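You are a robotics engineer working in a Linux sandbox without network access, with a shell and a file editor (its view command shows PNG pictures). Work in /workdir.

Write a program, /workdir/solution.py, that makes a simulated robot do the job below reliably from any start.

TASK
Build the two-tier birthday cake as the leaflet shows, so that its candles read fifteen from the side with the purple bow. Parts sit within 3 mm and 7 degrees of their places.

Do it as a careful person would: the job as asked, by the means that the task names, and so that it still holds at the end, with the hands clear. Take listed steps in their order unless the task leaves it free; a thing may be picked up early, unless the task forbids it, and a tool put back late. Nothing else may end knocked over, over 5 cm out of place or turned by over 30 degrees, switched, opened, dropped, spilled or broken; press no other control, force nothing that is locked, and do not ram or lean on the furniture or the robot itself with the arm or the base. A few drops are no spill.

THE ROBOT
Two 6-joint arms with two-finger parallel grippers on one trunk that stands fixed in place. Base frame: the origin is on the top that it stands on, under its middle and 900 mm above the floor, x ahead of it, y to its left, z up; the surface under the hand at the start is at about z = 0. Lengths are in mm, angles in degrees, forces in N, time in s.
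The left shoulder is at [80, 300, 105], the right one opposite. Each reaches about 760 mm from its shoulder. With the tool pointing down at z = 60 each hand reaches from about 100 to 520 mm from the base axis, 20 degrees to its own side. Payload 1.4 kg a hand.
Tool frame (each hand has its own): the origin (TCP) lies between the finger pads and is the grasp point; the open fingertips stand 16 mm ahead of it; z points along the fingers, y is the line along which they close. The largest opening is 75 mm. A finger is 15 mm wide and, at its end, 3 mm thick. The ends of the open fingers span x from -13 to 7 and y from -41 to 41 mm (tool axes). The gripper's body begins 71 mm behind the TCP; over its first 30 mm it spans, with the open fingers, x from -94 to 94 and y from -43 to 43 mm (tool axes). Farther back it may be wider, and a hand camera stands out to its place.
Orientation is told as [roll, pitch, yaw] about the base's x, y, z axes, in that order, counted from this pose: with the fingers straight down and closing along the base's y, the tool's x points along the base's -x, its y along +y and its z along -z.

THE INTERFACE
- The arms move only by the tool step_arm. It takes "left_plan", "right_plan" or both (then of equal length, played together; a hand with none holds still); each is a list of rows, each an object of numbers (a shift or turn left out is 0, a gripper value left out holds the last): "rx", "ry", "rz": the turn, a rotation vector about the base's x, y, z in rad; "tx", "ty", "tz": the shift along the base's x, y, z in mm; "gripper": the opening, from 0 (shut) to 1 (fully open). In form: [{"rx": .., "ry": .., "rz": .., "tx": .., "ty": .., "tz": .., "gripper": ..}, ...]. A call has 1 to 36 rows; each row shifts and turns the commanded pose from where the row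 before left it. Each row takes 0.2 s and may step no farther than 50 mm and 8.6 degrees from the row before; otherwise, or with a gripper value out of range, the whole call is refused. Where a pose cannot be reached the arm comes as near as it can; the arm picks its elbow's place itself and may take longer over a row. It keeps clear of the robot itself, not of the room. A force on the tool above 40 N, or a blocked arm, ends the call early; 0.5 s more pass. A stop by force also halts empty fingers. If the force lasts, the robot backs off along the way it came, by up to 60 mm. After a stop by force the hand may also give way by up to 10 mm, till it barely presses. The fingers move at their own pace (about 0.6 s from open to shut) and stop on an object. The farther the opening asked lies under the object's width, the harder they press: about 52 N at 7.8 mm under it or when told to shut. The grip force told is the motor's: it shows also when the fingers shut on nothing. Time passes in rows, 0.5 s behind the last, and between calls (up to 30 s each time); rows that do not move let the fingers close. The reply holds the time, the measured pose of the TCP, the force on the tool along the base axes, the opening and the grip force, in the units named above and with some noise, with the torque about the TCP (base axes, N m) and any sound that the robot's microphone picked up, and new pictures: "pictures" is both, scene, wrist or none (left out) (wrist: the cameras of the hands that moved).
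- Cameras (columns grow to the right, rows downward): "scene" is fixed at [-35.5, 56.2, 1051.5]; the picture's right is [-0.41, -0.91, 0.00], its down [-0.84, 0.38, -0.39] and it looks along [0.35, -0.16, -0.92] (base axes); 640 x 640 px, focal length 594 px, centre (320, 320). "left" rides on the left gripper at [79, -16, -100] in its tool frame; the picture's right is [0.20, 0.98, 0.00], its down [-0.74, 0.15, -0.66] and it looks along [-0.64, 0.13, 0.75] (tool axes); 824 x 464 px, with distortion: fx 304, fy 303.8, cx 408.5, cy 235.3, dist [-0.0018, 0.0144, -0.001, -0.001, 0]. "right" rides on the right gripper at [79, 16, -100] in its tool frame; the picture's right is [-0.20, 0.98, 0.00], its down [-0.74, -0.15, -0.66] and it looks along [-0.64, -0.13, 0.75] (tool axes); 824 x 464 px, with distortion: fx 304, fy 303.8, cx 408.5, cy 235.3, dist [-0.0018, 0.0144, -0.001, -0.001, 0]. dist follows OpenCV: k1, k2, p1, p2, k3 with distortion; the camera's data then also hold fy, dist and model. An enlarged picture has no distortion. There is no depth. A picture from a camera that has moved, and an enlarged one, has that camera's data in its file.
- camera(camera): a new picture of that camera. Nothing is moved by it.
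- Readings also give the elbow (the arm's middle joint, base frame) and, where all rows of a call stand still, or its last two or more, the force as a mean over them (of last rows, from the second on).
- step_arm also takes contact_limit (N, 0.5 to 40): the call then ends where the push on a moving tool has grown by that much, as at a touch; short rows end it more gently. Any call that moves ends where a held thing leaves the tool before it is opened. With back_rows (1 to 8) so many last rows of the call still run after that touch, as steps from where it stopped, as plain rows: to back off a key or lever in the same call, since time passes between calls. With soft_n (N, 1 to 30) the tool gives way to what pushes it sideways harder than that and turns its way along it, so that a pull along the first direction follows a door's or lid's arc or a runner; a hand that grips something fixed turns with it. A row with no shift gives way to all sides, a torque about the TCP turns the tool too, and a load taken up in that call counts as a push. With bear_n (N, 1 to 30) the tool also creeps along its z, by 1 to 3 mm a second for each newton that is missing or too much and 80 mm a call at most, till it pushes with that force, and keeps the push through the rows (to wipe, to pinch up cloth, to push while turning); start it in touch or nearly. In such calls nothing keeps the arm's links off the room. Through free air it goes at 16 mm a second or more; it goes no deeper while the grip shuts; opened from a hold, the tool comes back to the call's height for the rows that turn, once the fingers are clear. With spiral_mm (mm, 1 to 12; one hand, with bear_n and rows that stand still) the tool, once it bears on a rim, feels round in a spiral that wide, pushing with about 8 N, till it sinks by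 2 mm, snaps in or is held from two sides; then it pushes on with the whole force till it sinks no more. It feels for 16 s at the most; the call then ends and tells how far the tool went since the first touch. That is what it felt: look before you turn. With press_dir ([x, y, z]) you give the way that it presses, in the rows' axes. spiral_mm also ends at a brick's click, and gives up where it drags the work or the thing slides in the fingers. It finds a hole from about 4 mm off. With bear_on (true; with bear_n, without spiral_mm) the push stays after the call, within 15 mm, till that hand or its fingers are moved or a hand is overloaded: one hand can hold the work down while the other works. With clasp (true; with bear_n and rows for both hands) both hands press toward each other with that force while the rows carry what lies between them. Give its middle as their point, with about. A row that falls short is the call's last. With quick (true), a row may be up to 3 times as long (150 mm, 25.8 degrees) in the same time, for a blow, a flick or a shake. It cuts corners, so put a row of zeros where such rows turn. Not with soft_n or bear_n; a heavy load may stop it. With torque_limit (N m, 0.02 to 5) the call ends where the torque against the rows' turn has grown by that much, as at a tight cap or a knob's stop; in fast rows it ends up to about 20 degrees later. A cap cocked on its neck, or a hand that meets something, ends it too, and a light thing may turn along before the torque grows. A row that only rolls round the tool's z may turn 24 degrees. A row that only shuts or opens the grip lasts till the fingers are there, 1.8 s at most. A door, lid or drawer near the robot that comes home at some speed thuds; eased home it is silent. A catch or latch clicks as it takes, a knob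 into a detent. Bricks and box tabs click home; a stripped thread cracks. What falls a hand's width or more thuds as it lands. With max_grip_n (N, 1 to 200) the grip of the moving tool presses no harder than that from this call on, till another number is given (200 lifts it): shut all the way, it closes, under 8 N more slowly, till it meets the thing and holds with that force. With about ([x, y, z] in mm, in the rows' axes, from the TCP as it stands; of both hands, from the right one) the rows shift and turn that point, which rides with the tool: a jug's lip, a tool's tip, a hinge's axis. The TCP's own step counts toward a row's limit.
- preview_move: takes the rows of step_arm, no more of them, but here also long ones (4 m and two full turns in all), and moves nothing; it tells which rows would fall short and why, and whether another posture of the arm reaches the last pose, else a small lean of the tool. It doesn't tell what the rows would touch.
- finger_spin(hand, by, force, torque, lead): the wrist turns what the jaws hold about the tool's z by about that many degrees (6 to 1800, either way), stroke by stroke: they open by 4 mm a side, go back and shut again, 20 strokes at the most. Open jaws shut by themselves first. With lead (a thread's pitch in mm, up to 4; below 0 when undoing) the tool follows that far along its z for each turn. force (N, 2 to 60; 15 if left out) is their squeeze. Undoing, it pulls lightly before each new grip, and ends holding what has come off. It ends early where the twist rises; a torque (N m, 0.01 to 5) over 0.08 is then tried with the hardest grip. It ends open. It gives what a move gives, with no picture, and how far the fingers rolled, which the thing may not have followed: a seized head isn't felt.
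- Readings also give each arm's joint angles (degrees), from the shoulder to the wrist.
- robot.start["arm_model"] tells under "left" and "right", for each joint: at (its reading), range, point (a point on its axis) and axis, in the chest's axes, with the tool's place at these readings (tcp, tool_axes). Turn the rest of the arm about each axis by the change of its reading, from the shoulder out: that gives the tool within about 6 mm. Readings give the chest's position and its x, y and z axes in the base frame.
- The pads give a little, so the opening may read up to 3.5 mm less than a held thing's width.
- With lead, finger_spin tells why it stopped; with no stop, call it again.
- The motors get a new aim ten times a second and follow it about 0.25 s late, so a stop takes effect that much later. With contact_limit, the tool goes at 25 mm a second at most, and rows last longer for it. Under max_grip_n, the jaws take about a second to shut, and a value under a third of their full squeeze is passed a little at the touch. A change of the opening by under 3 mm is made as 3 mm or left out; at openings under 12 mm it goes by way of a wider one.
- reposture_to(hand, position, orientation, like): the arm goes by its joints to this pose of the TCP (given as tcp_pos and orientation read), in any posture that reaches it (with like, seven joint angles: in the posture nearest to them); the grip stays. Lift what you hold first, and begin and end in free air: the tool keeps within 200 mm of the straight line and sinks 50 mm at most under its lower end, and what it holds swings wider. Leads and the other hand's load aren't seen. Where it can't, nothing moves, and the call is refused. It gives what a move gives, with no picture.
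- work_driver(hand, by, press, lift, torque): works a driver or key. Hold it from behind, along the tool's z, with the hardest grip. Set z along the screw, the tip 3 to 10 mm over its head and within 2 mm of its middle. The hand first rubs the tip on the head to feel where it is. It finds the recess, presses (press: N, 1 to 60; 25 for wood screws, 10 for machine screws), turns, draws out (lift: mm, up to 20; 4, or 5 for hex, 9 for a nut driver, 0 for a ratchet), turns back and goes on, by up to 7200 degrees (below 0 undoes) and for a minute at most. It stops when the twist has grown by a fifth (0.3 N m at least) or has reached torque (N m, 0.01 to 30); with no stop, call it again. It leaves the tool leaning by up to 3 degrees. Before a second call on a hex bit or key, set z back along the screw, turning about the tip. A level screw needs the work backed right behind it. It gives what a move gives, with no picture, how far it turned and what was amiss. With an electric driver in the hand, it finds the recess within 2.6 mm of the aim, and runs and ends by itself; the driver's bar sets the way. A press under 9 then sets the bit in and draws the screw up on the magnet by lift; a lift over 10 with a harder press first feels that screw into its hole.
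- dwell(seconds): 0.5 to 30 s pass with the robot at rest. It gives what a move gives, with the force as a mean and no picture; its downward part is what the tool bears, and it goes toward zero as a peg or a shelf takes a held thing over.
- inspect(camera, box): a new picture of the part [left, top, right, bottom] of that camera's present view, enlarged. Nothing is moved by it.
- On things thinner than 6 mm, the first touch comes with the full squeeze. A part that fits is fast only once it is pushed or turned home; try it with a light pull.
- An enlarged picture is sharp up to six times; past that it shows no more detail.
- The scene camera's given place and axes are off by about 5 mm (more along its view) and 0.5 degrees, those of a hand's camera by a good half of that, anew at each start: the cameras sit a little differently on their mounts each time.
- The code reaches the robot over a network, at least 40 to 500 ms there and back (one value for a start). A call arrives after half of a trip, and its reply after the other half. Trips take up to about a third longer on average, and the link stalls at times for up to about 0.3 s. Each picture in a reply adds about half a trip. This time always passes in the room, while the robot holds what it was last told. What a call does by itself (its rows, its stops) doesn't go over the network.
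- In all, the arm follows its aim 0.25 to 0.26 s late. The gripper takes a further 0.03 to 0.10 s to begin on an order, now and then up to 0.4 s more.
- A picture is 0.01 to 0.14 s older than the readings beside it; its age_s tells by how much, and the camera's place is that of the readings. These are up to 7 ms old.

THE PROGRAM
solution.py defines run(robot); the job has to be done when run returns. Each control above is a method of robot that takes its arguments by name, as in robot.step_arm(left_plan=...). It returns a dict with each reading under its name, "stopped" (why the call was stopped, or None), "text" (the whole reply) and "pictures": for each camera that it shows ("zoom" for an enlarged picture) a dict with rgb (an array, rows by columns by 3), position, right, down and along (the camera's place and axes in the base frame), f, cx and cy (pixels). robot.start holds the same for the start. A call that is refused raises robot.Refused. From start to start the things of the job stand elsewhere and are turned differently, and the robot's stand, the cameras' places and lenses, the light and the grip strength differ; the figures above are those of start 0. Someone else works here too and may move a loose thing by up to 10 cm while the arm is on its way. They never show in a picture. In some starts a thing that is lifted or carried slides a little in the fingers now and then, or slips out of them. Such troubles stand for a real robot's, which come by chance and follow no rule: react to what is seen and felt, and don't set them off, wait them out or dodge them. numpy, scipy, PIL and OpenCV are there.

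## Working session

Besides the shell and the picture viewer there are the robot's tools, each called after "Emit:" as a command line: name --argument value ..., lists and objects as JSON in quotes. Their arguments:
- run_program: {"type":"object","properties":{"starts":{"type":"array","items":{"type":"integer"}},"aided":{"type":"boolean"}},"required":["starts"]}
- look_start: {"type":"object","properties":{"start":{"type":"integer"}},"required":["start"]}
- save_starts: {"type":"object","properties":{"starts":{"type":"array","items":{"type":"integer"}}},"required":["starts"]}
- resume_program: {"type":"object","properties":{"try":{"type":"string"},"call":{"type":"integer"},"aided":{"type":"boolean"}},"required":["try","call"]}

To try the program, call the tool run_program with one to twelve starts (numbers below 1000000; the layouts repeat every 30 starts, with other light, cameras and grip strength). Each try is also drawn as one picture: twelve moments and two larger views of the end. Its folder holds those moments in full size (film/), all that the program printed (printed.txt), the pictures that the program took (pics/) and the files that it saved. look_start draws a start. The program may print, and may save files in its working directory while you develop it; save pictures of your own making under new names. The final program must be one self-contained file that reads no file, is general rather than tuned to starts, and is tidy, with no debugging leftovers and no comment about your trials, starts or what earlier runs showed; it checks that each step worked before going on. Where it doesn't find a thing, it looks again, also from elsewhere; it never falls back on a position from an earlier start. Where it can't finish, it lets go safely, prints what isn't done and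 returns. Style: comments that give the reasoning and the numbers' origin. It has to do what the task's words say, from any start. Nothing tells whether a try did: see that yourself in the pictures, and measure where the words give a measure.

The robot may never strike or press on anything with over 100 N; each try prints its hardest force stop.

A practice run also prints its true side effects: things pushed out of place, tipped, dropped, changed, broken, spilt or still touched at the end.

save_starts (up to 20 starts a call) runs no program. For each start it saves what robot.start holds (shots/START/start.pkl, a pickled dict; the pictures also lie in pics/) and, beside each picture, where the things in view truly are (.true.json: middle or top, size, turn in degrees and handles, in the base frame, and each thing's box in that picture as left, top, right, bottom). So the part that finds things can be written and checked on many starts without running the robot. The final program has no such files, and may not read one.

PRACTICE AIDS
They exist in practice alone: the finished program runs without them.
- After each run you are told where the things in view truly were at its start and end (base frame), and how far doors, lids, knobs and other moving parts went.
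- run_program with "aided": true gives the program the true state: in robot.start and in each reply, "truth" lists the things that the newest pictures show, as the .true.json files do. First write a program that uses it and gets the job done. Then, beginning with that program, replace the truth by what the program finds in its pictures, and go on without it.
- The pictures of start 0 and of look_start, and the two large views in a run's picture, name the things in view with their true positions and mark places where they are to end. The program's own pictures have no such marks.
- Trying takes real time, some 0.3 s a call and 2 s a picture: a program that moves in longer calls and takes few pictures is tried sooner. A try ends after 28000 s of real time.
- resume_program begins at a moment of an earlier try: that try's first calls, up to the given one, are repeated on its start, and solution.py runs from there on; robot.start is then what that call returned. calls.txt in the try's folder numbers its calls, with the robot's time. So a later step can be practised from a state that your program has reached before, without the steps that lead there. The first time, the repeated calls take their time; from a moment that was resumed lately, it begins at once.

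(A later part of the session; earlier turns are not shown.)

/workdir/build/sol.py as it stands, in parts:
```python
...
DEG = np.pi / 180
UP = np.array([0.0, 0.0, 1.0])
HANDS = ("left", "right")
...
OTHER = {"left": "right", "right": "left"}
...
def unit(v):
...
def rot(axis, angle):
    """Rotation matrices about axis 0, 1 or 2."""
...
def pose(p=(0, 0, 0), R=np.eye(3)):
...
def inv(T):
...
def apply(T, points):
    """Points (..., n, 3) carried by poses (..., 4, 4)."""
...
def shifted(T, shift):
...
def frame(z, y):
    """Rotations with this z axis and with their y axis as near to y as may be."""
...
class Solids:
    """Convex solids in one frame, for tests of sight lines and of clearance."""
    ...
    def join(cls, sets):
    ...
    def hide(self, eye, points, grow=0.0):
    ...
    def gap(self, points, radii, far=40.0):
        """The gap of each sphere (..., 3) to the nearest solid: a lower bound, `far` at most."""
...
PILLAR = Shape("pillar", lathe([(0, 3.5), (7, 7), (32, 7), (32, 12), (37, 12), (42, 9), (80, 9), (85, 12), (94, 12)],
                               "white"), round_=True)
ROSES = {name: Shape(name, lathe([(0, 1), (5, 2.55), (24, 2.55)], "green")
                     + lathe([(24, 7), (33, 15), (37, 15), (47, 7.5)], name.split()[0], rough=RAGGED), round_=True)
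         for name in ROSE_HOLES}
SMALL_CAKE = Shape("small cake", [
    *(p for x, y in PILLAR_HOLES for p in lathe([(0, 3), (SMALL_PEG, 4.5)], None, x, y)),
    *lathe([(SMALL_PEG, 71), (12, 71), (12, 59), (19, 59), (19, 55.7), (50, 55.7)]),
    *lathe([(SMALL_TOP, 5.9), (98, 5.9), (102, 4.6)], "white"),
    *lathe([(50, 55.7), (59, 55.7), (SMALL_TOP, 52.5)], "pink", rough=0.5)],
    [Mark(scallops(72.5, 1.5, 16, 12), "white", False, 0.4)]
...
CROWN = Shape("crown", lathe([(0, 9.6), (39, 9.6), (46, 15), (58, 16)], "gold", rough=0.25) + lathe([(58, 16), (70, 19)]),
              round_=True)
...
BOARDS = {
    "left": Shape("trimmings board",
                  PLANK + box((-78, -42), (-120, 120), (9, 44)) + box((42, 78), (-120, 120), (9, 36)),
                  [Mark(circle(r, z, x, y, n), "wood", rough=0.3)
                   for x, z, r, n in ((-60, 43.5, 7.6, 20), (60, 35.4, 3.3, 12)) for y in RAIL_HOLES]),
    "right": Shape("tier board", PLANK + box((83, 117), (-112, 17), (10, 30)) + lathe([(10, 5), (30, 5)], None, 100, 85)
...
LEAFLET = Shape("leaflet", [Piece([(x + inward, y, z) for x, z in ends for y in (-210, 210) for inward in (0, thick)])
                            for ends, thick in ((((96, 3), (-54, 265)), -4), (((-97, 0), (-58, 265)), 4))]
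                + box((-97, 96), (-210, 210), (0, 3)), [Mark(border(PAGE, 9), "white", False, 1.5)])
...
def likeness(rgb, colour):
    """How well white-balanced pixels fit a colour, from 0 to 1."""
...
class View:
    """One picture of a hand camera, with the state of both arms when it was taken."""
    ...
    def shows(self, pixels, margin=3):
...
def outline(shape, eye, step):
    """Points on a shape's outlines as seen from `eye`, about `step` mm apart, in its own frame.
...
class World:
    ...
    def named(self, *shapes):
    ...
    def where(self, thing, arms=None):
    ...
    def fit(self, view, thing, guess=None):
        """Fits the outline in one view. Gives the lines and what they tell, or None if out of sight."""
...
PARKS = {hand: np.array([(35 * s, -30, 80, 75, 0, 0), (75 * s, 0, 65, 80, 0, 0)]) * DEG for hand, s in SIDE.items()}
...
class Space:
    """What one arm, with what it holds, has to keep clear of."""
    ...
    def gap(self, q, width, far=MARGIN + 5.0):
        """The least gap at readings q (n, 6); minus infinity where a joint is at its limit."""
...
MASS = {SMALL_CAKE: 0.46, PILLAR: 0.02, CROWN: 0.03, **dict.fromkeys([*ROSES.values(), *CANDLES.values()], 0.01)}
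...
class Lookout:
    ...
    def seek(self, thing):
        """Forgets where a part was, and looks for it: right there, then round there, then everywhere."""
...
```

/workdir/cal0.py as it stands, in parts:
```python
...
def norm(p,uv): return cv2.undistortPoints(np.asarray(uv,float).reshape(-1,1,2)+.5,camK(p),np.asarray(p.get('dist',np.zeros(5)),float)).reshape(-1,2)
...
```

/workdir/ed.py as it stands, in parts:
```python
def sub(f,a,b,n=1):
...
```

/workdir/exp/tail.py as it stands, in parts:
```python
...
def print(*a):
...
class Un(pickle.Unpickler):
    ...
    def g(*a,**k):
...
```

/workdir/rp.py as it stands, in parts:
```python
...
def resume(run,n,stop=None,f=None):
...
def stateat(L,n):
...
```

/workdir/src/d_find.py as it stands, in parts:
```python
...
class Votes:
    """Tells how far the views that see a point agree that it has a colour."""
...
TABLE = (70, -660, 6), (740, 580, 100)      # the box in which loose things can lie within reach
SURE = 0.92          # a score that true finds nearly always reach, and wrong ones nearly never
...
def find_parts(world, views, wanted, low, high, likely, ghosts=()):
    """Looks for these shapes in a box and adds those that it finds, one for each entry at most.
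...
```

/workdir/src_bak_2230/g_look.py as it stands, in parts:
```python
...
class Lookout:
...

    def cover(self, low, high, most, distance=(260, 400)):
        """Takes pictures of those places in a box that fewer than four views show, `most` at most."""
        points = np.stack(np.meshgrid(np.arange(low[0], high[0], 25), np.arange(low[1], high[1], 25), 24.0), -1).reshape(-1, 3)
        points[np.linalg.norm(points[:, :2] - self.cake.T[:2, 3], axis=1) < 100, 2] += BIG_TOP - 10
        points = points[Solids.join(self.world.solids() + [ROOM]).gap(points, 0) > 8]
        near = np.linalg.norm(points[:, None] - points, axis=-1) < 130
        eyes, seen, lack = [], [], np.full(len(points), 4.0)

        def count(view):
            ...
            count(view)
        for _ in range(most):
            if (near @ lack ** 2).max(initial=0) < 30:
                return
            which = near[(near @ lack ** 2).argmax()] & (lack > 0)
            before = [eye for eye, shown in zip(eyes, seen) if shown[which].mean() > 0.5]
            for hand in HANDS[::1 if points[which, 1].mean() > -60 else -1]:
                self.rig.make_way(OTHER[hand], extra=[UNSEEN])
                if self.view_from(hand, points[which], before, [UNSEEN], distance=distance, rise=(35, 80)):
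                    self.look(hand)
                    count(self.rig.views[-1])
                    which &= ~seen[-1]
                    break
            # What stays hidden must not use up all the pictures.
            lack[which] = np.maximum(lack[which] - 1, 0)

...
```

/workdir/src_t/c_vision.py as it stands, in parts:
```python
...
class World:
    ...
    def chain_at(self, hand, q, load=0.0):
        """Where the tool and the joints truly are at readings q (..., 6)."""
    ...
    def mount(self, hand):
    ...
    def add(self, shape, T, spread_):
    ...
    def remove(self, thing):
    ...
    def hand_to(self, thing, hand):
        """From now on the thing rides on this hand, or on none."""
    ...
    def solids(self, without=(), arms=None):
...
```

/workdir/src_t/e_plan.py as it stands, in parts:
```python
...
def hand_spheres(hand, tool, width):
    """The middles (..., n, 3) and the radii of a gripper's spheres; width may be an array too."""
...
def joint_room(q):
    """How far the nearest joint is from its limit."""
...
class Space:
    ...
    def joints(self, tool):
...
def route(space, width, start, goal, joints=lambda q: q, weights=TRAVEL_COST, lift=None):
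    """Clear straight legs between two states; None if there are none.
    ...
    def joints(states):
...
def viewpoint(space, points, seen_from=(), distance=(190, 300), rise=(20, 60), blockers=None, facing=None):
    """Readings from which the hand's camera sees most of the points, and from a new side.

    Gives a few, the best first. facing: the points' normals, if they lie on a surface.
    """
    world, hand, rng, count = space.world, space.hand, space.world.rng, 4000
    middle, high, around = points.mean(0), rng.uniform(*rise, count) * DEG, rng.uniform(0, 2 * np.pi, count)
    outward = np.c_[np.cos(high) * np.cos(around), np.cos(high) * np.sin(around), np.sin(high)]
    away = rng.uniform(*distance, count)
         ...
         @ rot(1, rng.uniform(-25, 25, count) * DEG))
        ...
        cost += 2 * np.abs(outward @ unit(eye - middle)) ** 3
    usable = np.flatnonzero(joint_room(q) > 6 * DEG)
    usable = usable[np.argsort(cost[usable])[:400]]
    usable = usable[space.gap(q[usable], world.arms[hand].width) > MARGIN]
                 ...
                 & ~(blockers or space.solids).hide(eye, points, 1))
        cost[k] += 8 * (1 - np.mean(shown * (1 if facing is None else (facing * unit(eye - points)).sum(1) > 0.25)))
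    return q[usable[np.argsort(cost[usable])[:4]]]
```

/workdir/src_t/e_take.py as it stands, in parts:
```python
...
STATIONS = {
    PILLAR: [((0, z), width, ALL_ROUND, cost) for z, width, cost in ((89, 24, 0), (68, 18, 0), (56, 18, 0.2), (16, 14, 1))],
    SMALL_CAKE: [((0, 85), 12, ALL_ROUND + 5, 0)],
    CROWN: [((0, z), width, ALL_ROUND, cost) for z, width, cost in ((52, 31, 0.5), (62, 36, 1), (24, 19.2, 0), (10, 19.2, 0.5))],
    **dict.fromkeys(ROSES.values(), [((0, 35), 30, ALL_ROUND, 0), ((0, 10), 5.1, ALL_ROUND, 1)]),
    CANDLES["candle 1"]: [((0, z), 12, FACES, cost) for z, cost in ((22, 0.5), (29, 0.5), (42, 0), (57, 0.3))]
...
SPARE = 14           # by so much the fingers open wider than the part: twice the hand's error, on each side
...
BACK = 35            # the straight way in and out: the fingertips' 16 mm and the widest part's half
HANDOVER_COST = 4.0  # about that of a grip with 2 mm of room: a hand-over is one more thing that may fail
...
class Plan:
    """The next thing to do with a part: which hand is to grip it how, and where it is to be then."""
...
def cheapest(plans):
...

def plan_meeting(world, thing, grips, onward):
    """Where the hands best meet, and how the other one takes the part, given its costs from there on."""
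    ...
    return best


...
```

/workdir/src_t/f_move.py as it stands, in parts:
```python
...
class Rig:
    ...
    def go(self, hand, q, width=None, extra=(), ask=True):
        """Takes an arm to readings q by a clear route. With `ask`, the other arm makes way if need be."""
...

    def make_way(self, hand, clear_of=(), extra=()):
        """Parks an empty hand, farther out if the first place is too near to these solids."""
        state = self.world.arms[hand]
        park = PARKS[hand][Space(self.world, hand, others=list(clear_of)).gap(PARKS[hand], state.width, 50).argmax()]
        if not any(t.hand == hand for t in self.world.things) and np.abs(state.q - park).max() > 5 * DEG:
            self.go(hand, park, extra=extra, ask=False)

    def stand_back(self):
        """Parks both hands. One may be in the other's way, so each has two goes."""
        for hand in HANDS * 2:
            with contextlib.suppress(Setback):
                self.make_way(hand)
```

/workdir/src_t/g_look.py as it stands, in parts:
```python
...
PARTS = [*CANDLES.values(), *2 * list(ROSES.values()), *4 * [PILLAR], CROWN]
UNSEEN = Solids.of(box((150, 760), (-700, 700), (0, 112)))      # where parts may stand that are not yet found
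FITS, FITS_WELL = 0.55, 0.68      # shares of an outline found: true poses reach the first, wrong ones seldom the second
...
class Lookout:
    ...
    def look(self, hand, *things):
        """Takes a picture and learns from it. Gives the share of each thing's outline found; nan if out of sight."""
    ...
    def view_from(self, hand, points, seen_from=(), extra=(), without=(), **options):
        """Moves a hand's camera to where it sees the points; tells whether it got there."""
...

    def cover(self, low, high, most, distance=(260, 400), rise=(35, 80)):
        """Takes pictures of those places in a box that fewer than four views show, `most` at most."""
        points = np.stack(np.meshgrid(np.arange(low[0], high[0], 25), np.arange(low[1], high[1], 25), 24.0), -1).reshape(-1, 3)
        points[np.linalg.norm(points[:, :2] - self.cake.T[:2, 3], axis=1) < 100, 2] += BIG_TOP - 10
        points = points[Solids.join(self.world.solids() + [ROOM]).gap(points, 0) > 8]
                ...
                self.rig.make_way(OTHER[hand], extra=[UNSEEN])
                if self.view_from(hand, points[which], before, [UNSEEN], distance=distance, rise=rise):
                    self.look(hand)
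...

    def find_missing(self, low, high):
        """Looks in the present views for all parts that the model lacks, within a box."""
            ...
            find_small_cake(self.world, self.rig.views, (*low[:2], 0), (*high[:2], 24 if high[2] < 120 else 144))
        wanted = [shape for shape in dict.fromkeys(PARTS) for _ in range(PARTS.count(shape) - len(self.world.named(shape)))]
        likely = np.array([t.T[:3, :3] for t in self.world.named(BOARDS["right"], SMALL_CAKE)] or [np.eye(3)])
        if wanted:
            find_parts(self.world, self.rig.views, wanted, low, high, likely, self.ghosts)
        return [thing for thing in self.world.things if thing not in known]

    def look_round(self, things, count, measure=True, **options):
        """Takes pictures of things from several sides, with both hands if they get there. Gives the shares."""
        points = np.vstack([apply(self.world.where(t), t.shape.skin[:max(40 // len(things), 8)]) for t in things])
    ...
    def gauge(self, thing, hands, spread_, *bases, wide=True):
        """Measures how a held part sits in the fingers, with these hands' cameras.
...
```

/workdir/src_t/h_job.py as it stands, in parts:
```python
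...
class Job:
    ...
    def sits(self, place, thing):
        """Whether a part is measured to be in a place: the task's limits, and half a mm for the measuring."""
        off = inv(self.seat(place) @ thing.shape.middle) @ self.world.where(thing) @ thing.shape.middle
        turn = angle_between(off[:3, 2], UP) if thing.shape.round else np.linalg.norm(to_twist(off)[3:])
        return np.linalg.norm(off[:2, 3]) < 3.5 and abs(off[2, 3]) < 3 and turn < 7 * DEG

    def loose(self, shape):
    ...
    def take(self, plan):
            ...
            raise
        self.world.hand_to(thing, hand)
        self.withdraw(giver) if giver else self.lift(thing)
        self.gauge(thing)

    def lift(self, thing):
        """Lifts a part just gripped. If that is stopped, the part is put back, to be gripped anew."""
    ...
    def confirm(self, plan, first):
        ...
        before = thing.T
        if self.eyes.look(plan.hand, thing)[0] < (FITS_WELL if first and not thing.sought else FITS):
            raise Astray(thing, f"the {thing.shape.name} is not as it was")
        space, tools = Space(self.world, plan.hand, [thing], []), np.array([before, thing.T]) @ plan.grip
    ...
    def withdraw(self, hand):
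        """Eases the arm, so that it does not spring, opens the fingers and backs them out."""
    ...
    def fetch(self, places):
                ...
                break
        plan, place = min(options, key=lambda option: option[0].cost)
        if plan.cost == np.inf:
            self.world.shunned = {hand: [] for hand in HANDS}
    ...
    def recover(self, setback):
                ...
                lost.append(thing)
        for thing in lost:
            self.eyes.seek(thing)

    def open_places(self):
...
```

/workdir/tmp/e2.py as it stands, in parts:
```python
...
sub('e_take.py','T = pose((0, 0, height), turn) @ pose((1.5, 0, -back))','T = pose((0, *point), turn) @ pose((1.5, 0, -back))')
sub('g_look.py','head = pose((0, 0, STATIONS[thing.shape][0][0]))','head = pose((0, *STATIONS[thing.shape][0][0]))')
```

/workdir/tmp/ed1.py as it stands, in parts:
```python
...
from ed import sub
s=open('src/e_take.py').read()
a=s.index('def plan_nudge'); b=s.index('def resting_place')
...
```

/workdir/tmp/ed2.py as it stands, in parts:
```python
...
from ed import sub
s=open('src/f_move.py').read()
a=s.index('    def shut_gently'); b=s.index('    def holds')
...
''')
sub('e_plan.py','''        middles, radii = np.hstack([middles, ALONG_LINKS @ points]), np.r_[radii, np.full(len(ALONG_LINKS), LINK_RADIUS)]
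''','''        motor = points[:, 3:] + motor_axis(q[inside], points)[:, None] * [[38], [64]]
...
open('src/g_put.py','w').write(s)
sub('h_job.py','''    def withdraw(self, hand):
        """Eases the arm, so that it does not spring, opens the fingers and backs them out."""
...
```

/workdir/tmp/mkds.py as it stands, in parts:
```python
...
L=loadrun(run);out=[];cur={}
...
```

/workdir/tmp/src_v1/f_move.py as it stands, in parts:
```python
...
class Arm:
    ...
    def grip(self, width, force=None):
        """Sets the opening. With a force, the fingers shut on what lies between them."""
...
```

```bash
cd /workdir; python3 - <<'E'
from ed import sub
sub('h_job.py','''        """Whether a part is measured to be in a place: the task's limits, and half a mm for the measuring."""''',
'''        """Whether a part is measured to be in a place.

        Height and turn are held to the task's limits. A part that is down at its seat's height is in
        its hole, which has under 2 mm of play, so sideways there is room for the measuring's error.
        """''')
sub('h_job.py','np.linalg.norm(off[:2, 3]) < 3.5 and','np.linalg.norm(off[:2, 3]) < 5.5 and')
sub('h_job.py','''        for thing in lost:
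            self.eyes.seek(thing)
''','''        if any(t.hand for t in self.world.things):
            # An empty hand that has come across for a hand-over must not get shut in behind the other.
            self.rig.stand_back()
        for thing in lost:
            self.eyes.seek(thing)
''')
sub('f_move.py','''    def make_way(self, hand, clear_of=(), extra=()):
        """Parks an empty hand, farther out if the first place is too near to these solids."""
        state = self.world.arms[hand]
        park = PARKS[hand][Space(self.world, hand, others=list(clear_of)).gap(PARKS[hand], state.width, 50).argmax()]
        if not any(t.hand == hand for t in self.world.things) and np.abs(state.q - park).max() > 5 * DEG:
            self.go(hand, park, extra=extra, ask=False)

    def stand_back(self):
        """Parks both hands. One may be in the other's way, so each has two goes."""
        for hand in HANDS * 2:
            with contextlib.suppress(Setback):
                self.make_way(hand)
''','''    def make_way(self, hand, clear_of=(), extra=(), load=0.0):
        """Parks a hand that holds no more than this load; farther out if the first place is too near to the solids."""
        state = self.world.arms[hand]
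        park = PARKS[hand][Space(self.world, hand, others=list(clear_of)).gap(PARKS[hand], state.width, 50).argmax()]
        if self.arms[hand].load <= load and np.abs(state.q - park).max() > 5 * DEG:
            self.go(hand, park, extra=extra, ask=False)

    def stand_back(self):
        """Parks the empty hands. Where one finds no way, the other goes first, even with a light part in it."""
        for hand in HANDS:
            try:
                self.make_way(hand)
            except Setback:
                with contextlib.suppress(Setback):
                    self.make_way(OTHER[hand], load=MASS[CROWN])
                with contextlib.suppress(Setback):
                    self.make_way(hand)
''')
E
sed -n '50,202p' src/c_vision.py
```

```text
        self.cast = np.median(grey / grey[:, 1:2], axis=0) if len(grey) > 200 else np.ones(3, np.float32)

    def pixels(self, points):
        """Pixels of points given in the camera's frame; those behind it land far outside."""
        depth = np.maximum(points[..., 2], 1e-3)
        x, y = np.clip(points[..., 0] / depth, -3, 3), np.clip(points[..., 1] / depth, -3, 3)
        k1, k2, p1, p2, k3 = self.dist
        r2 = x * x + y * y
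        radial = 1 + r2 * (k1 + r2 * (k2 + r2 * k3))
        return np.stack([x * radial + 2 * p1 * x * y + p2 * (r2 + 2 * x * x),
                         y * radial + p1 * (r2 + 2 * y * y) + 2 * p2 * x * y], -1) * self.f + self.centre

    def rays(self, pixels):
        K = np.array([[self.f[0], 0, self.centre[0]], [0, self.f[1], self.centre[1]], [0, 0, 1]])
        flat = cv2.undistortPoints(np.asarray(pixels, float).reshape(-1, 1, 2), K, self.dist).reshape(-1, 2)
        return np.c_[flat, np.ones(len(flat))]

    def shows(self, pixels, margin=3):
        inside = (pixels > margin) & (pixels < self.size - 1 - margin)
        return inside[..., 0] & inside[..., 1]

    def colours(self, pixels):
        """White-balanced colours at a 2-dimensional array of pixels."""
        return cv2.remap(self.rgb, pixels.astype(np.float32), None, cv2.INTER_LINEAR,
                         borderMode=cv2.BORDER_REPLICATE).astype(np.float32) / self.cast


def outline(shape, eye, step):
    """Points on a shape's outlines as seen from `eye`, about `step` mm apart, in its own frame.

    Gives the points, the directions of the outline there, the ways that lead off the colour,
    the colours and the model's roughness.
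    """
    rows = []
    for piece in shape.pieces:
        if piece.colour is None:
            continue
        sight = -piece.planes[np.argmax(piece.planes[:, :3] @ eye + piece.planes[:, 3]), :3]
        flat = (piece.corners - eye) @ frame(sight, (0.36, 0.48, 0.8))
        if flat[:, 2].min() < 0.1:
            continue
        loop = piece.corners[cv2.convexHull((flat[:, :2] / flat[:, 2:]).astype(np.float32), returnPoints=False)[:, 0]]
        edges = np.roll(loop, -1, 0) - loop
        ends = np.cumsum(np.linalg.norm(cross(edges, unit(loop - eye)), axis=1) + 1e-6)
        at = np.arange(step / 2, ends[-1], step)
        k = np.searchsorted(ends, at)
        points = loop[k] + edges[k] * (1 - (ends[k] - at) / np.diff(ends, prepend=0)[k])[:, None]
        rows.append((points, unit(edges[k]), points - piece.centre, piece))
    for mark in shape.marks:
        if unit(eye - mark.points[0]) @ mark.normal > 0.2:
            rows.append((mark.points, mark.tangents, mark.outward, mark))
    if not rows:
        return None
    points, tangents, outward = (np.vstack([row[k] for row in rows]) for k in range(3))
    counts = [len(row[0]) for row in rows]
    off = unit(cross(points - eye, tangents))
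    off *= np.sign((off * outward).sum(1))[:, None]
    on_piece = np.repeat([isinstance(row[3], Piece) for row in rows], counts)
    colours = np.repeat([row[3].colour for row in rows], counts)
    keep = ~shape.solids.hide(eye, points + 0.3 * off * on_piece[:, None] + 4 * unit(eye - points) * ~on_piece[:, None], -0.2)
    # A seam with a piece of no known colour is no edge. Nor is one behind which the same colour goes on.
    keep &= ~on_piece | (shape.part(None).gap(points, 0) > 0.3)
    for colour in set(colours[on_piece]):
        which = np.flatnonzero(keep & on_piece & (colours == colour))
        keep[which] = ~shape.part(colour).hide(eye, eye + 3 * (points[which] + 0.8 * off[which] - eye))
    return points[keep], tangents[keep], off[keep], colours[keep], np.repeat([row[3].rough for row in rows], counts)[keep]


class Lines:
    """Short lines across a shape's outline in one view, scored for where the true edge lies."""

    def __init__(self, view, shape, T, hidden, spread_):
        """T: the shape in the camera's frame; spread_: the covariance of its twist."""
        self.count = 0
        eye = inv(T)[:3, 3]
        distance = np.linalg.norm(eye - shape.middle[:3, 3])
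        found = outline(shape, eye, max(2.5 * distance / view.f[0], shape.radius / 22))
        if found is None or len(found[0]) == 0:
            return
        points, tangents, off = found[:3]
        self.whole = len(points)
        pixels, along, beside = view.pixels(apply(T, np.stack([points, points + 0.1 * tangents, points + 0.1 * off])))
        keep = view.shows(pixels)
        keep[keep] = ~hidden(points[keep])
        if keep.sum() < max(8, self.whole / 7):
            return
        points, _, off, self.colours, rough = (a[keep] for a in found)
        self.pixels, along = pixels[keep], unit((along - pixels)[keep])
        normals = along[:, ::-1] * (1, -1)
        scale = (normals * (beside - pixels)[keep]).sum(1) / 0.1
        self.normals, scale = normals * np.sign(scale)[:, None], np.abs(scale)
        self.count, self.points = len(points), points
        self.J = np.hstack([off, cross(points - shape.middle[:3, 3], off)]) * scale[:, None]
        self.noise = np.hypot(0.4, rough * scale)
        # Each colour counts alike, unless it has few points: only a rose's thin stem tells how it lies.
        self.worth = 1 / np.maximum((self.colours[:, None] == self.colours).sum(1), 16)
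        self.worth /= self.worth.sum()
        # Neighbouring points err alike: a whole outline counts as 25 independent ones, a ragged one as 4.
        self.novelty = np.minimum(1, self.worth * np.where(rough == RAGGED, 4, 25))
        self.doubt = np.sqrt(((self.J @ spread_) * self.J).sum(1))
        self.reach = int(np.clip(3 * np.percentile(self.doubt, 80) + 2 * self.noise.max() + 2, 4, 40))
        self.score_edges(view, along)

    def score_edges(self, view, along):
        """An edge is a sharp change that has the colour on its inner side and not on its outer."""
        t = np.arange(-self.reach - 3, self.reach + 4)
        grid = self.pixels[:, None] + t[:, None] * self.normals[:, None]
        rgb = sum(view.colours(grid + k * along[:, None]) for k in (-0.8, 0, 0.8)) / 3
        fits, may_fit = np.zeros((2, *rgb.shape[:2]), np.float32)
        for colour in set(self.colours):
            which, shaded = self.colours == colour, f"shaded {colour}"
            fits[which] = likeness(rgb[which], colour)
            may_fit[which] = likeness(rgb[which], shaded) if shaded in COLOURS else fits[which]
        change = rgb[:, 2:] - rgb[:, :-2]
        grey = change.mean(-1, keepdims=True)
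        sharp = np.sqrt(grey[..., 0] ** 2 + 2 * ((change - grey) ** 2).sum(-1))
        before, here, after = sharp[:, 1:-3], sharp[:, 2:-2], sharp[:, 3:-1]
        inner, outer = np.maximum(may_fit[:, :-6], may_fit[:, 1:-5]), np.minimum(fits[:, 6:], fits[:, 5:-1])
        score = here / (here + 14) * (0.1 + 0.9 * inner) * (1 - 0.6 * outer)
        self.score = np.where((here >= before) & (here > after), score, 0)
        self.where = t[3:-3] + np.clip(0.5 * (after - before) / (2 * here - before - after + 1e-6), -0.5, 0.5)

    def field(self, blur):
        """Each line's edge scores, blurred so that a near miss still counts, with zeros at its ends."""
        t = np.arange(-self.reach, self.reach + 1)
        near = np.exp(-2 * ((t[:, None] - t) / max(self.reach / 7, 1.0) ** blur) ** 2).astype(np.float32)
        return np.pad(np.sqrt(np.sqrt(self.score.astype(np.float32) ** 4 @ near)), ((0, 0), (1, 1)))

    def refine(self, twist, spread_):
        """Least squares on the nearest good edges: the twist, its information and the share that fits.

        Blur and exposure move all edges outward or inward alike; that shift is a seventh unknown.
        """
        J = np.c_[self.J, np.ones(self.count)]
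        prior = np.zeros((7, 7))
        prior[:6, :6], prior[6, 6] = np.linalg.inv(spread_), 1 / 0.3 ** 2
        start = np.r_[twist, 0]
        x, rows = start.copy(), np.arange(self.count)
        for slack in (1.5, 1.2, 0.9, 0.7, 0.6, 0.6):
            miss = self.where - (J @ (x - start))[:, None]
            pull = self.score * np.exp(-0.5 * (miss / np.hypot(slack, self.noise)[:, None]) ** 2)
            k = pull.argmax(1)
            self.trust = pull[rows, k] / (pull[rows, k] + 0.15) * 1.15
            weight = self.trust * self.novelty / self.noise ** 2
            H = (J.T * weight) @ J
            x = x + np.linalg.solve(H + prior, J.T @ (weight * miss[rows, k]) - prior @ x)
        self.edges = self.where[rows, k]
        information = H[:6, :6] - np.outer(H[:6, 6], H[6, :6]) / (H[6, 6] + prior[6, 6])
        found = np.minimum(pull[rows, k] / 0.35, 1)
        self.found = {c: found[self.colours == c].mean() for c in set(self.colours) if (self.colours == c).sum() >= 12}
        return x[:6], information, float(found @ self.worth)
```

```bash
cd /workdir; grep -n "    def " src/c_vision.py | sed -n '12,60p' | cut -c1-120; sed -n '/    def blockers/,/    def measure/p' src/c_vision.py; sed -n '/^def lathe/,/^def box/p' src/b_shapes.py;  sed -n '/^class Shape/,/def squeezed/p' src/b_shapes.py; grep -n "^PAGE\|^PLANK" src/b_shapes.py
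```

```text
259:    def __init__(self, arms):
269:    def arm_moved(self, hand, state):
280:    def is_present(self, hand, state):
283:    def forget_arms(self):
295:    def foot(self, hand):
298:    def slip(self, hand, q, load, travel=0, rest=0):
303:    def true_joints(self, hand, state):
306:    def tool(self, hand, arms=None):
309:    def chain_at(self, hand, q, load=0.0):
314:    def readings_for(self, hand, T, load=0.0, travel=0, rest=0):
319:    def mount(self, hand):
322:    def camera(self, view):
325:    def arm_effect(self, hand, state, T):
335:    def arm_solids(self, hand, state, with_camera=True):
340:    def add(self, shape, T, spread_):
348:    def remove(self, thing):
355:    def reset(self, thing, T, spread_):
360:    def loosen(self, thing, spread_):
367:    def named(self, *shapes):
370:    def where(self, thing, arms=None):
373:    def hand_to(self, thing, hand):
383:    def tip_doubt(self, thing, base):
391:    def solids(self, without=(), arms=None):
394:    def blockers(self, view, without=()):
400:    def seen_from(self, view, thing):
414:    def lines(self, view, thing, T, spread_):
423:    def fit(self, view, thing, guess=None):
445:    def update(self, effect, spread_, information, twist):
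456:    def measure(self, view, thing, guess=None, need=0.5):
    def blockers(self, view, without=()):
        arms = [self.arm_solids(hand, state, hand != view.hand) for hand, state in view.arms.items()]
        return Solids.join(arms + self.solids(without, view.arms))

    # -- measuring

    def seen_from(self, view, thing):
        """The thing in the camera's frame, how the unknowns move it there, and its spread there."""
        T = inv(self.camera(view)) @ self.where(thing, view.arms)
        middle = self.where(thing, view.arms) @ thing.shape.middle
        effect, extra = np.zeros((6, len(self.P))), np.diag([0.1 ** 2] * 3 + [(0.05 * DEG) ** 2] * 3)
        effect[:, thing.index] = np.eye(6)
        if thing.hand != view.hand:
            for hand, sign in ((thing.hand, 1), (view.hand, -1)):
                if hand:
                    part, more = self.arm_effect(hand, view.arms[hand], middle)
                    effect, extra = effect + sign * part, extra + more
        effect[:, self.block[view.hand]][:, MOUNT] = -carry(T @ thing.shape.middle)
        return T, effect, effect @ self.P @ effect.T + extra

    def lines(self, view, thing, T, spread_):
        """The Lines of a thing if it stood at T in the camera's frame, or None if it is out of sight."""
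        centre = (T @ thing.shape.middle)[:3, 3]
        if angle_between(centre, UP) > 1.0 + thing.shape.radius / np.linalg.norm(centre):
            return None
        camera, blockers = self.camera(view), self.blockers(view, [thing])
        lines = Lines(view, thing.looks, T, lambda points: blockers.hide(camera[:3, 3], apply(camera @ T, points), 0.7), spread_)
        return lines if lines.count else None

    def fit(self, view, thing, guess=None):
        """Fits the outline in one view. Gives the lines and what they tell, or None if out of sight."""
        T, effect, spread_ = self.seen_from(view, thing)
        middle = thing.shape.middle
        twist = np.zeros(6) if guess is None else to_twist(inv(T @ middle) @ guess @ middle)
        small = np.diag([0.3 ** 2] * 3 + [(0.2 * DEG) ** 2] * 3)
        for turn in range(4):
            wide = turn == 0 and guess is None
            lines = self.lines(view, thing, thing.shape.moved(T, twist), spread_ if wide else small)
            if lines is None:
                return None
            before = twist
            if wide and lines.reach > 5:
                twist = search([lines], twist, spread_, self.rng)
                continue
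            twist, lines.information, lines.share = lines.refine(twist, spread_)
            if np.abs(lines.J @ (twist - before)).max() < 1.0:
                break
        lines.twist, lines.effect, lines.spread, lines.T = twist, effect, spread_, thing.shape.moved(T, twist)
        lines.surprise = float(np.sqrt(twist @ np.linalg.solve(spread_, twist)))
        return lines

    def update(self, effect, spread_, information, twist):
        """The Kalman update for a relative pose that was found to be off by `twist`."""
        gain = self.P @ effect.T
        step = gain @ np.linalg.solve(spread_, twist)
        self.P = self.P - gain @ np.linalg.solve(np.eye(6) + information @ spread_, information) @ gain.T
        self.P = (self.P + self.P.T) / 2
        for hand in HANDS:
            self.errors[hand] += step[self.block[hand]]
        for thing in self.things:
            thing.T = thing.shape.moved(thing.T, step[thing.index])

    def measure(self, view, thing, guess=None, need=0.5):
def lathe(profile, colour=None, x=0.0, y=0.0, rough=0.15):
    """A stack of cones through (z, radius) pairs; 1.004 makes the facets straddle the circle."""
    return [Piece(np.vstack([circle(1.004 * r0, z0, x, y), circle(1.004 * r1, z1, x, y)]), colour, rough)
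            for (z0, r0), (z1, r1) in zip(profile, profile[1:]) if z1 > z0]


def box(xs, ys, zs, colour=None, rough=0.15):
class Shape:
    def __init__(self, name, pieces, marks=(), round_=False):
        self.name, self.pieces, self.marks, self.round = name, pieces, marks, round_
        self.solids = Solids.of(pieces)
        corners = np.vstack([p.corners for p in pieces])
        self.corners = corners[ConvexHull(corners).vertices]
        self.middle = pose((0, 0, corners[:, 2].max() / 2))
        self.radius = np.linalg.norm(corners - self.middle[:3, 3], axis=1).max()

    def part(self, colour):
        which = [p.colour == colour for p in self.pieces]
        return Solids(self.solids.planes[which], self.solids.centres[which], self.solids.radii[which])

    def samples(self):
        """For each colour, the top's first, some points that have it and some just beside them."""
        cloud = np.random.default_rng(0).uniform(self.corners.min(0) - 9, self.corners.max(0) + 9, (20000, 3))
        clear, found = self.solids.gap(cloud, 0) > 3, {}
        for colour in dict.fromkeys(p.colour for p in self.pieces[::-1] if p.colour):
            gap = self.part(colour).gap(cloud, 0)
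            found[colour] = cloud[gap < -1.2][:20], cloud[clear & (gap < 8)][:24]
        return found

    def skin(self):
        """Up to 60 corners, spread over the shape, that stand for it in tests of clearance."""
        corners = np.vstack([p.corners for p in self.pieces])
        chosen, apart = [], np.linalg.norm(corners - corners.mean(0), axis=1)
        while len(chosen) < 60 and apart.max() > 11:
            chosen.append(corners[apart.argmax()])
            apart = np.minimum(apart, np.linalg.norm(corners - chosen[-1], axis=1))
        return np.array(chosen)

    def moved(self, T, twist):
        """Poses T changed by twists in the shape's own axes, about its middle."""
        return T @ self.middle @ from_twist(twist) @ inv(self.middle)

    def squeezed(self, direction, ratio):
200:PLANK = box((-139.3, 139.3), (-129.3, 129.3), (0, 9), "wood", 0.7)
209:PAGE = [(96, -210, 3), (96, 210, 3), (-54, 210, 265), (-54, -210, 265)]
```

```bash
cd /workdir; cat >> src/d_find.py <<'E'


def is_sheltered(world, thing):
    """Whether a part lies in the leaflet, which stands like a tent on a floor of its own."""
    middle = world.where(thing) @ thing.shape.middle
    return any((np.abs((inv(leaflet.T) @ middle)[:3, 3]) < (97, 225, 60)).all() for leaflet in world.named(LEAFLET))


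def find_sheltered(world, views, shape, low, high):
    """Looks for a round part that lies in the leaflet's shade, between two corners on its floor.

    It is too dark there for colours alone, and edges are faint. So all places and turns are
    tried, for the mean step across the outline in proportion to the light. Gives that and the pose.
    """
    rest = pose(R=rot(1, np.arange(45, 136) * DEG)) @ inv(shape.middle)
    heights = -apply(rest, shape.corners)[..., 2].min(1)
    rest, views = shifted(rest[heights.argmin()], (heights.min() + 3) * UP), Votes(world, views).views

    def best_of(turn, spots, beside):
        T, sums = pose(R=rot(2, turn)) @ rest, np.zeros((2, len(spots)))
        for view, camera, known in views:
            points, along, off, colours, _ = outline(shape, apply(inv(T), camera[None, :3, 3] - spots.mean(0))[0], 4)
            probes = apply(T, points + beside * np.stack([-off, off, -along, along]))
            local = ((spots[:, None] + probes[:, None] - camera[:3, 3]) @ camera[:3, :3]).astype(np.float32)
            pixels = view.pixels(local)
            depth = cv2.remap(known, pixels[0] / 6, None, cv2.INTER_NEAREST)[..., 0]
            shown = view.shows(pixels[0]) & (np.linalg.norm(local[0], axis=-1) < depth + 6)
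            rgb = np.array([view.colours(p) for p in pixels])
            across, lengthwise = np.minimum(np.abs(np.log((rgb[::2] + 6) / (rgb[1::2] + 6)).mean(-1)), 0.3) / 0.3
            for colour in set(colours):
                across[:, colours == colour] *= likeness(4 * rgb[0][:, colours == colour], f"shaded {colour}")
            sums += ((across - lengthwise / 2) * shown).mean(1), shown.mean(1)
        merits = sums[0] / (sums[1] + 0.7)
        return merits.max(), turn, spots[merits.argmax()]

    def grid(low, high, step):
        return np.stack(np.meshgrid(*(np.arange(a, b + 0.01, step) for a, b in zip(low[:2], high)), 0.0), -1).reshape(-1, 3)

    rough = sorted((best_of(turn, grid(low, high, 4), 3) for turn in np.arange(0, 360, 10) * DEG), key=lambda fit: -fit[0])
    merit, turn, spot = max((best_of(turn + more * DEG, grid(spot - 5, spot + 5, 1), 1.5) for _, turn, spot in rough[:8]
                             for more in range(-6, 7, 3)), key=lambda fit: fit[0])
    return merit, pose(spot, rot(2, turn)) @ rest
E
python3 build.py; cat > tmp/tent4.py <<'E'
import sys;sys.path.insert(0,'/workdir')
from rp import *
import time
cases=[('058_start301',534,[(535,543),(630,646),(744,756),(881,885)]),('058_start323',229,[(253,259),(359,365),(458,470),(573,588)]),('054_start283',249,[(276,287),(417,431)])]
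for run,ck,rs in [cases[int(a)] for a in sys.argv[1]]:
    job,LOG=resume(run,ck);w=job.world;L=LOG.L;lf=w.named(LEAFLET)[0]
    mouth=max(apply(lf.T,[(0,-190,0),(0,190,0)]),key=lambda p:p[1])
    for n0,n1 in rs:
        views=[sol.View(c,p,stateat(L,n)) for n in range(n0,n1+1) for c,p in L[n][2]['pictures'].items()]
        o=[];t0=time.process_time()
        for shape in (PILLAR,sol.ROSES['red rose'],sol.ROSES['yellow rose'],CROWN):
            m,T=sol.find_sheltered(w,views,shape,mouth+(-80,-50,0),mouth+(80,35,0))
            o.append(f"{shape.name[:3]} {m:.2f} {(T@shape.middle)[:2,3].round()} {np.arctan2(T[1,2],T[0,2])/DEG:.0f}")
        print(run[-3:],len(views),' | '.join(o),'%.0fs'%(time.process_time()-t0),flush=True)
E
export OPENBLAS_NUM_THREADS=1; python3 tmp/tent4.py 02 > tmp/o1.txt 2>&1 & python3 tmp/tent4.py 1; wait; cat tmp/o1.txt
```

```text
323 1 pil 0.27 [495. 108.] -177 | red 0.02 [558.  97.] -57 | yel 0.08 [487. 109.] 133 | cro 0.07 [530. 111.] -113 3s
323 1 pil 0.24 [488. 104.] -176 | red 0.02 [631.  65.] -107 | yel 0.02 [478.  60.] -110 | cro 0.02 [472.  57.] -94 3s
323 3 pil 0.26 [535. 100.] -10 | red 0.09 [497.  26.] -133 | yel 0.09 [497.  26.] -133 | cro 0.04 [484.  48.] 90 9s
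323 4 pil 0.39 [527.  66.] -93 | red -0.01 [501.  27.] -110 | yel -0.01 [468.  53.] -64 | cro -0.02 [623.  81.] -176 12s
301 1 pil 0.15 [474. 193.] -14 | red 0.07 [489. 215.] 87 | yel 0.05 [477. 135.] -57 | cro 0.06 [497. 214.] -96 4s
301 3 pil 0.30 [587. 138.] 157 | red 0.28 [521. 173.] 107 | yel 0.04 [480. 158.] -77 | cro 0.05 [537. 216.] -93 9s
301 3 pil 0.31 [490. 209.] -176 | red 0.28 [527. 183.] 176 | yel 0.08 [482. 159.] -87 | cro 0.04 [480. 129.] 83 9s
301 1 pil 0.25 [592. 174.] -36 | red 0.34 [519. 174.] 104 | yel 0.03 [497. 146.] -177 | cro 0.00 [484. 138.] 83 3s
283 2 pil 0.28 [578.  84.] -177 | red 0.01 [485.  21.] 146 | yel 0.02 [479.  67.] -100 | cro 0.04 [489. 102.] -164 6s
283 3 pil 0.24 [494.  85.] 0 | red 0.01 [600.  18.] -70 | yel 0.04 [472.  25.] -76 | cro 0.04 [493.  23.] 50 9s
```

```bash
cd /workdir; python3 - <<'E'
from ed import sub
sub('e_plan.py',"facing: the points' normals, if they lie on a surface.","facing: the only side from which the points can be seen.")
sub('e_plan.py','''    usable = np.flatnonzero(joint_room(q) > 6 * DEG)
''','''    if facing is not None:
        cost += 8 * (outward @ facing < 0.3)
    usable = np.flatnonzero(joint_room(q) > 6 * DEG)
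''')
sub('e_plan.py','''        cost[k] += 8 * (1 - np.mean(shown * (1 if facing is None else (facing * unit(eye - points)).sum(1) > 0.25)))
''','''        cost[k] += 8 * (1 - np.mean(shown * (facing is None or unit(eye - points) @ facing > 0.25)))
''')
sub('d_find.py','''    def grid(low, high, step):
        return np.stack(np.meshgrid(*(np.arange(a, b + 0.01, step) for a, b in zip(low[:2], high)), 0.0), -1).reshape(-1, 3)

''','')
sub('d_find.py','''def is_sheltered(''','''def grid(low, high, step, z=0.0):
    """Points at one height between two corners."""
    return np.stack(np.meshgrid(*(np.arange(a, b + 0.01, step) for a, b in zip(low[:2], high)), z), -1).reshape(-1, 3)


def is_sheltered(''')
sub('g_look.py','''        points = np.stack(np.meshgrid(np.arange(low[0], high[0], 25), np.arange(low[1], high[1], 25), 24.0), -1).reshape(-1, 3)
''','''        points = grid(low, np.subtract(high, 1), 25, 24.0)
''')
sub('g_look.py','''    def cover(self, low, high, most, distance=(260, 400), rise=(35, 80)):''','''    def cover(self, low, high, most, distance=(260, 400)):''')
sub('g_look.py','distance=distance, rise=rise):','distance=distance, rise=(35, 80)):')
sub('g_look.py','''        wanted = [shape for shape in dict.fromkeys(PARTS) for _ in range(PARTS.count(shape) - len(self.world.named(shape)))]
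        likely = np.array([t.T[:3, :3] for t in self.world.named(BOARDS["right"], SMALL_CAKE)] or [np.eye(3)])
        if wanted:
            find_parts(self.world, self.rig.views, wanted, low, high, likely, self.ghosts)
''','''        likely = np.array([t.T[:3, :3] for t in self.world.named(BOARDS["right"], SMALL_CAKE)] or [np.eye(3)])
        if self.missing():
            for part in find_parts(self.world, self.rig.views, self.missing(), low, high, likely, self.ghosts):
                # A weak fit in the leaflet's shade is mostly a wrong one; there is a search of its own for that.
                if part.score < SURE and is_sheltered(self.world, part):
                    self.world.remove(part)
''')
sub('g_look.py','''    def find_missing(self''','''    def missing(self):
        return [shape for shape in dict.fromkeys(PARTS) for _ in range(PARTS.count(shape) - len(self.world.named(shape)))]

    def find_missing(self''')
sub('g_look.py','''        self.rig.stand_back()
        self.rig.views = []
        # The leaflet stands like a tent, and what has rolled in at its open end shows only from there.
        for leaflet in self.world.named(LEAFLET):
            mouth = max(apply(leaflet.T, [(0, -190, 0), (0, 190, 0)]), key=lambda point: point[1])
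            low, high = mouth + (-90, -70, 6), mouth + (90, 70, 60)
            self.cover(low, high, 5, (150, 260), (15, 50))
            if self.find_missing(low, high):
                return
        self.cover(*TABLE, 22)
        self.find_missing(TABLE[0], (*TABLE[1][:2], 112))
''','''        """The edges of the leaflet itself earn up to 0.31, so less counts only once the open table has been searched."""
        self.rig.stand_back()
        self.rig.views = []
        if not self.seek_in_leaflet(0.33):
            self.cover(*TABLE, 22)
            self.find_missing(TABLE[0], (*TABLE[1][:2], 112))
            self.seek_in_leaflet(0.18)

    def seek_in_leaflet(self, need):
        """What has rolled into the leaflet, from the trimmings' side, shows only from its open end. Tells whether any has."""
        shapes, views, count = [shape for shape in dict.fromkeys(self.missing()) if shape.round], [], len(self.world.things)
        for leaflet in self.world.named(LEAFLET) if shapes else ():
            mouth = max(apply(leaflet.T, [(0, -210, 0), (0, 210, 0)]), key=lambda point: point[1])
            low, high = mouth + (-80, -70, 0), mouth + (80, 15, 0)
            for _ in range(6):
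                if self.view_from("left", grid(low + 20, high - 10, 20, 12.0), [self.world.camera(view)[:3, 3] for view in views],
                                  [UNSEEN], distance=(160, 260), rise=(20, 50), facing=unit(mouth - leaflet.T[:3, 3])):
                    self.look("left")
                    views.append(self.rig.views[-1])
            for shape in shapes if views else ():
                merit, T = find_sheltered(self.world, views, shape, low, high)
                if merit > need:
                    part = self.world.add(shape, T, (1, 2))
                    part.score, part.sought = merit, True
        return len(self.world.things) > count
''')
sub('e_take.py','''def plan_meeting(''','''def plan_pull(world, things):
    """A grip for drawing a lying round part out of a corner that no proper grip gets into.

    The very fingertips take it, opened 4 mm less, from any side: a rod up to 20 degrees askew, a rose's
    head anyhow. They may brush what is in the way by 4 mm, which the soft arm takes up.
    """
    turns, plans = Rotation.random(50000, random_state=world.rng).as_matrix(), []
    for thing, hand in itertools.product([t for t in things if t.shape.round and t.T[2, 2] < 0.9], HANDS):
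        space = Space(world, hand, [thing], [])
        for point, width, _, _ in STATIONS[thing.shape]:
            skew = np.abs(turns[:, 2, 1]) * (thing.shape not in ROSES.values() or width < 10)
            cost, grips = 25 * skew ** 2, pose((0, *point), turns) @ pose((1.5, 0, -13))
            gap = np.where((skew < np.sin(20 * DEG)) & ((thing.T @ grips)[:, 2, 2] < 0), 6.0, -np.inf)
            for back in (0, BACK / 2, BACK):
                alive = np.flatnonzero(gap > -4)
                tools, wide = grips[alive] @ pose((0, 0, -back)), width - 4 + SPARE
                q = space.joints(thing.T @ tools)
                gap[alive] = np.minimum(gap[alive], np.where(joint_room(q) > 5 * DEG, space.gap(q, wide, 6), -np.inf))
                gap[alive[thing.shape.solids.gap(*hand_spheres(hand, tools, wide)).min(1) < 2]] = -np.inf
            k = np.where(gap > -4, cost - gap, np.inf).argmin()
            if gap[k] > -4:
                plans.append(Plan(15 * HANDOVER_COST + cost[k] - gap[k], thing, hand, grips[k], width - 4))
    return cheapest(plans)


def plan_meeting(''')
sub('h_job.py','''        plan, place = min(options, key=lambda option: option[0].cost)
''','''        if min(plan.cost for plan, _ in options) == np.inf:
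            options = [(plan_pull(self.world, self.loose(place.shape)), place) for place in known]
        plan, place = min(options, key=lambda option: option[0].cost)
''')
sub('h_job.py','''        if self.eyes.look(plan.hand, thing)[0] < (FITS_WELL if first and not thing.sought else FITS):
''','''        need = FITS / 2 if is_sheltered(self.world, thing) else FITS_WELL if first and not thing.sought else FITS
        if self.eyes.look(plan.hand, thing)[0] < need:
''')
sub('h_job.py','''        self.world.hand_to(thing, hand)
        self.withdraw(giver, thing.shape) if giver else self.lift(thing)
        self.gauge(thing)
''','''        sheltered = is_sheltered(self.world, thing)
        self.world.hand_to(thing, hand)
        self.withdraw(giver, thing.shape) if giver else self.lift(thing)
        if sheltered:
            # Out into the light, where its pose in the fingers can be measured.
            self.rig.make_way(hand, load=arm.load)
        self.gauge(thing)
''')
E
python3 build.py; sed -n '/    def hand_to/,/    def tip_doubt/p' src/c_vision.py; sed -n '/^class Thing/,/^class World/p' src/c_vision.py | head -16
cat > tmp/tent5.py <<'E'
import sys;sys.path.insert(0,'/workdir')
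from rp import *
import time
for run,P0,shape,d,ck in (('058_start301',(521,174,14.),sol.ROSES['red rose'],(-.3,.87,.39),847),('058_start323',(528,66,15.),PILLAR,(-0.02,-1,0.0),457)):
    job,LOG=resume(run,ck);w=job.world
    for t in w.named(shape):
        if t not in [p.thing for p in job.places]: w.remove(t)
    for k in range(3):
        d=np.array(d)/np.linalg.norm(d);T=pose(np.array(P0)+(k>0)*w.rng.normal(0,1.5,3)*(1,1,0),frame(d,(0,0,1.)))@inv(shape.middle)
        t=w.add(shape,T,(1,2));t0=time.process_time()
        p=sol.plan_pull(w,[t]);print(shape.name,sol.is_sheltered(w,t),p.hand,p.cost,p.width,'%.1fs'%(time.process_time()-t0))
        if p.hand:
            tool=t.T@p.grip;sp=sol.Space(w,p.hand,[t],[]);print('  ',tool[:3,:3].T.round(2).tolist(),'skew',np.arcsin(p.grip[2,1])/DEG,[sp.gap(sp.joints((tool@pose((0,0,-b)))[None]),p.width+14)[0].round(1) for b in (0,9,17,26,35)],(sp.joints(tool)/DEG).round())
            sp=job.rig.space(p.hand);q=sp.joints(tool@pose((0,0,-35)));print('   route in',sol.route(sp,p.width+14,sol.PARKS[p.hand][0],q) is not None)
            t.hand=p.hand;t.T=inv(p.grip);sp=job.rig.space(p.hand)
            goals=np.array([shifted(tool,18*UP),shifted(tool@pose((0,0,-35)),4*UP)]);g=sp.gap(sp.joints(goals),p.width+4,4);print('   lift',g)
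            print('   route out',[sol.route(sp,p.width+4,sp.joints(goals[g.clip(max=4).argmax()]),sol.PARKS[p.hand][0]) is not None for _ in range(3)])
        w.remove(t)
    lf=w.named(LEAFLET)[0];mouth=max(apply(lf.T,[(0,-210,0),(0,210,0)]),key=lambda p:p[1]);low,high=mouth+(-80,-70,0),mouth+(80,15,0);eyes=[]
    for _ in range(6):
        pts=sol.grid(low+20,high-10,20,12.);bl=Solids.join(w.solids())
        q=sol.viewpoint(job.rig.space('left',[sol.UNSEEN]),pts,eyes,distance=(160,260),rise=(20,50),blockers=bl,facing=unit(mouth-lf.T[:3,3]))
        eyes.append((w.chain_at('left',q[:1])[0][0]@w.mount('left'))[:3,3]);print('  eye',(eyes[-1]-mouth).round(),'sees part',not bl.hide(eyes[-1],np.array([P0]))[0],1-bl.hide(eyes[-1],pts).mean())
E
python3 tmp/tent5.py
```

```text
    def hand_to(self, thing, hand):
        """From now on the thing rides on this hand, or on none."""
        T = self.where(thing)
        change = np.eye(len(self.P))
        for holder, sign in ((thing.hand, 1), (hand, -1)):
            if holder:
                change[thing.index] += sign * self.arm_effect(holder, self.arms[holder], T @ thing.shape.middle)[0]
        self.P = change @ self.P @ change.T
        thing.hand, thing.T, thing.looks = hand, inv(self.tool(hand)) @ T if hand else T, thing.shape

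    def tip_doubt(self, thing, base):
class Thing:
    """A shape with its pose: in the base frame, or in the tool frame of the hand that holds it."""

    def __init__(self, shape, T):
        self.shape, self.T, self.hand, self.index = shape, T, None, None
        self.looks = shape       # the shape that it shows: a soft thing gives in a grip
        self.stood = T           # its pose when it was last picked up
        self.score = 1.0         # how well the pictures bore it out when it was found
        self.sought = False      # whether that was from close by


# An arm's unknowns: joint offsets, give under weight (per N m), play, the camera's twist on its
# mount, the twist of the arm's foot, and a remainder for each joint that holds only near the
# present posture. Means and spreads are those that calibrations of this robot come to.
OFFSET, GIVE, PLAY, MOUNT, FOOT, REST = (slice(6 * k, 6 * k + 6) for k in range(6))
REST_SPREAD = np.array([0.12, 0.06, 0.08, 0.14, 0.14, 0.15]) * DEG
red rose True left 61.648807525634766 26 2.6s
   [[-0.92, -0.29, 0.27], [-0.39, 0.71, -0.58], [-0.02, -0.64, -0.77]] skew 30.603686538658373 [np.float64(-1.6), np.float64(-1.4), np.float64(-1.3), np.float64(2.8), np.float64(3.8)] [  2.  57.  53.  70. -42.  21.]
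   route in True
   lift [-3.04  4.  ]
   route out [True, True, True]
red rose True left 61.711002349853516 26 2.6s
   [[-0.73, -0.58, 0.35], [-0.68, 0.64, -0.35], [-0.02, -0.5, -0.87]] skew 38.71976538860239 [np.float64(-1.7), np.float64(-1.8), np.float64(0.3), np.float64(4.7), np.float64(1.6)] [  0.  53.  56.  69. -32.  43.]
   route in True
   lift [-7.03  2.75]
   route out [True, True, True]
red rose True left 60.28727722167969 26 2.5s
   [[-0.49, -0.79, 0.37], [-0.87, 0.46, -0.18], [-0.03, -0.41, -0.91]] skew 36.2042978083772 [np.float64(-0.3), np.float64(2.0), np.float64(0.9), np.float64(3.2), np.float64(5.3)] [ -0.  51.  59.  68. -26.  62.]
   route in True
   lift [-0.8   3.71]
   route out [True, True, True]
  eye [-182.   67.  170.] sees part False 0.5238095238095238Traceback (most recent call last):
  File "/workdir/tmp/tent5.py", line 23, in <module>
    eyes.append((w.chain_at('left',q[:1])[0][0]@w.mount('left'))[:3,3]);print('  eye',(eyes[-1]-mouth).round(),'sees part',not bl.hide(eyes[-1],np.array([P0]))[0],1-bl.hide(eyes[-1],pts).mean())
                 ~~~~~~~~~~~~~~~~~~~~~~~~~~~^^^
IndexError: index 0 is out of bounds for axis 0 with size 0
```

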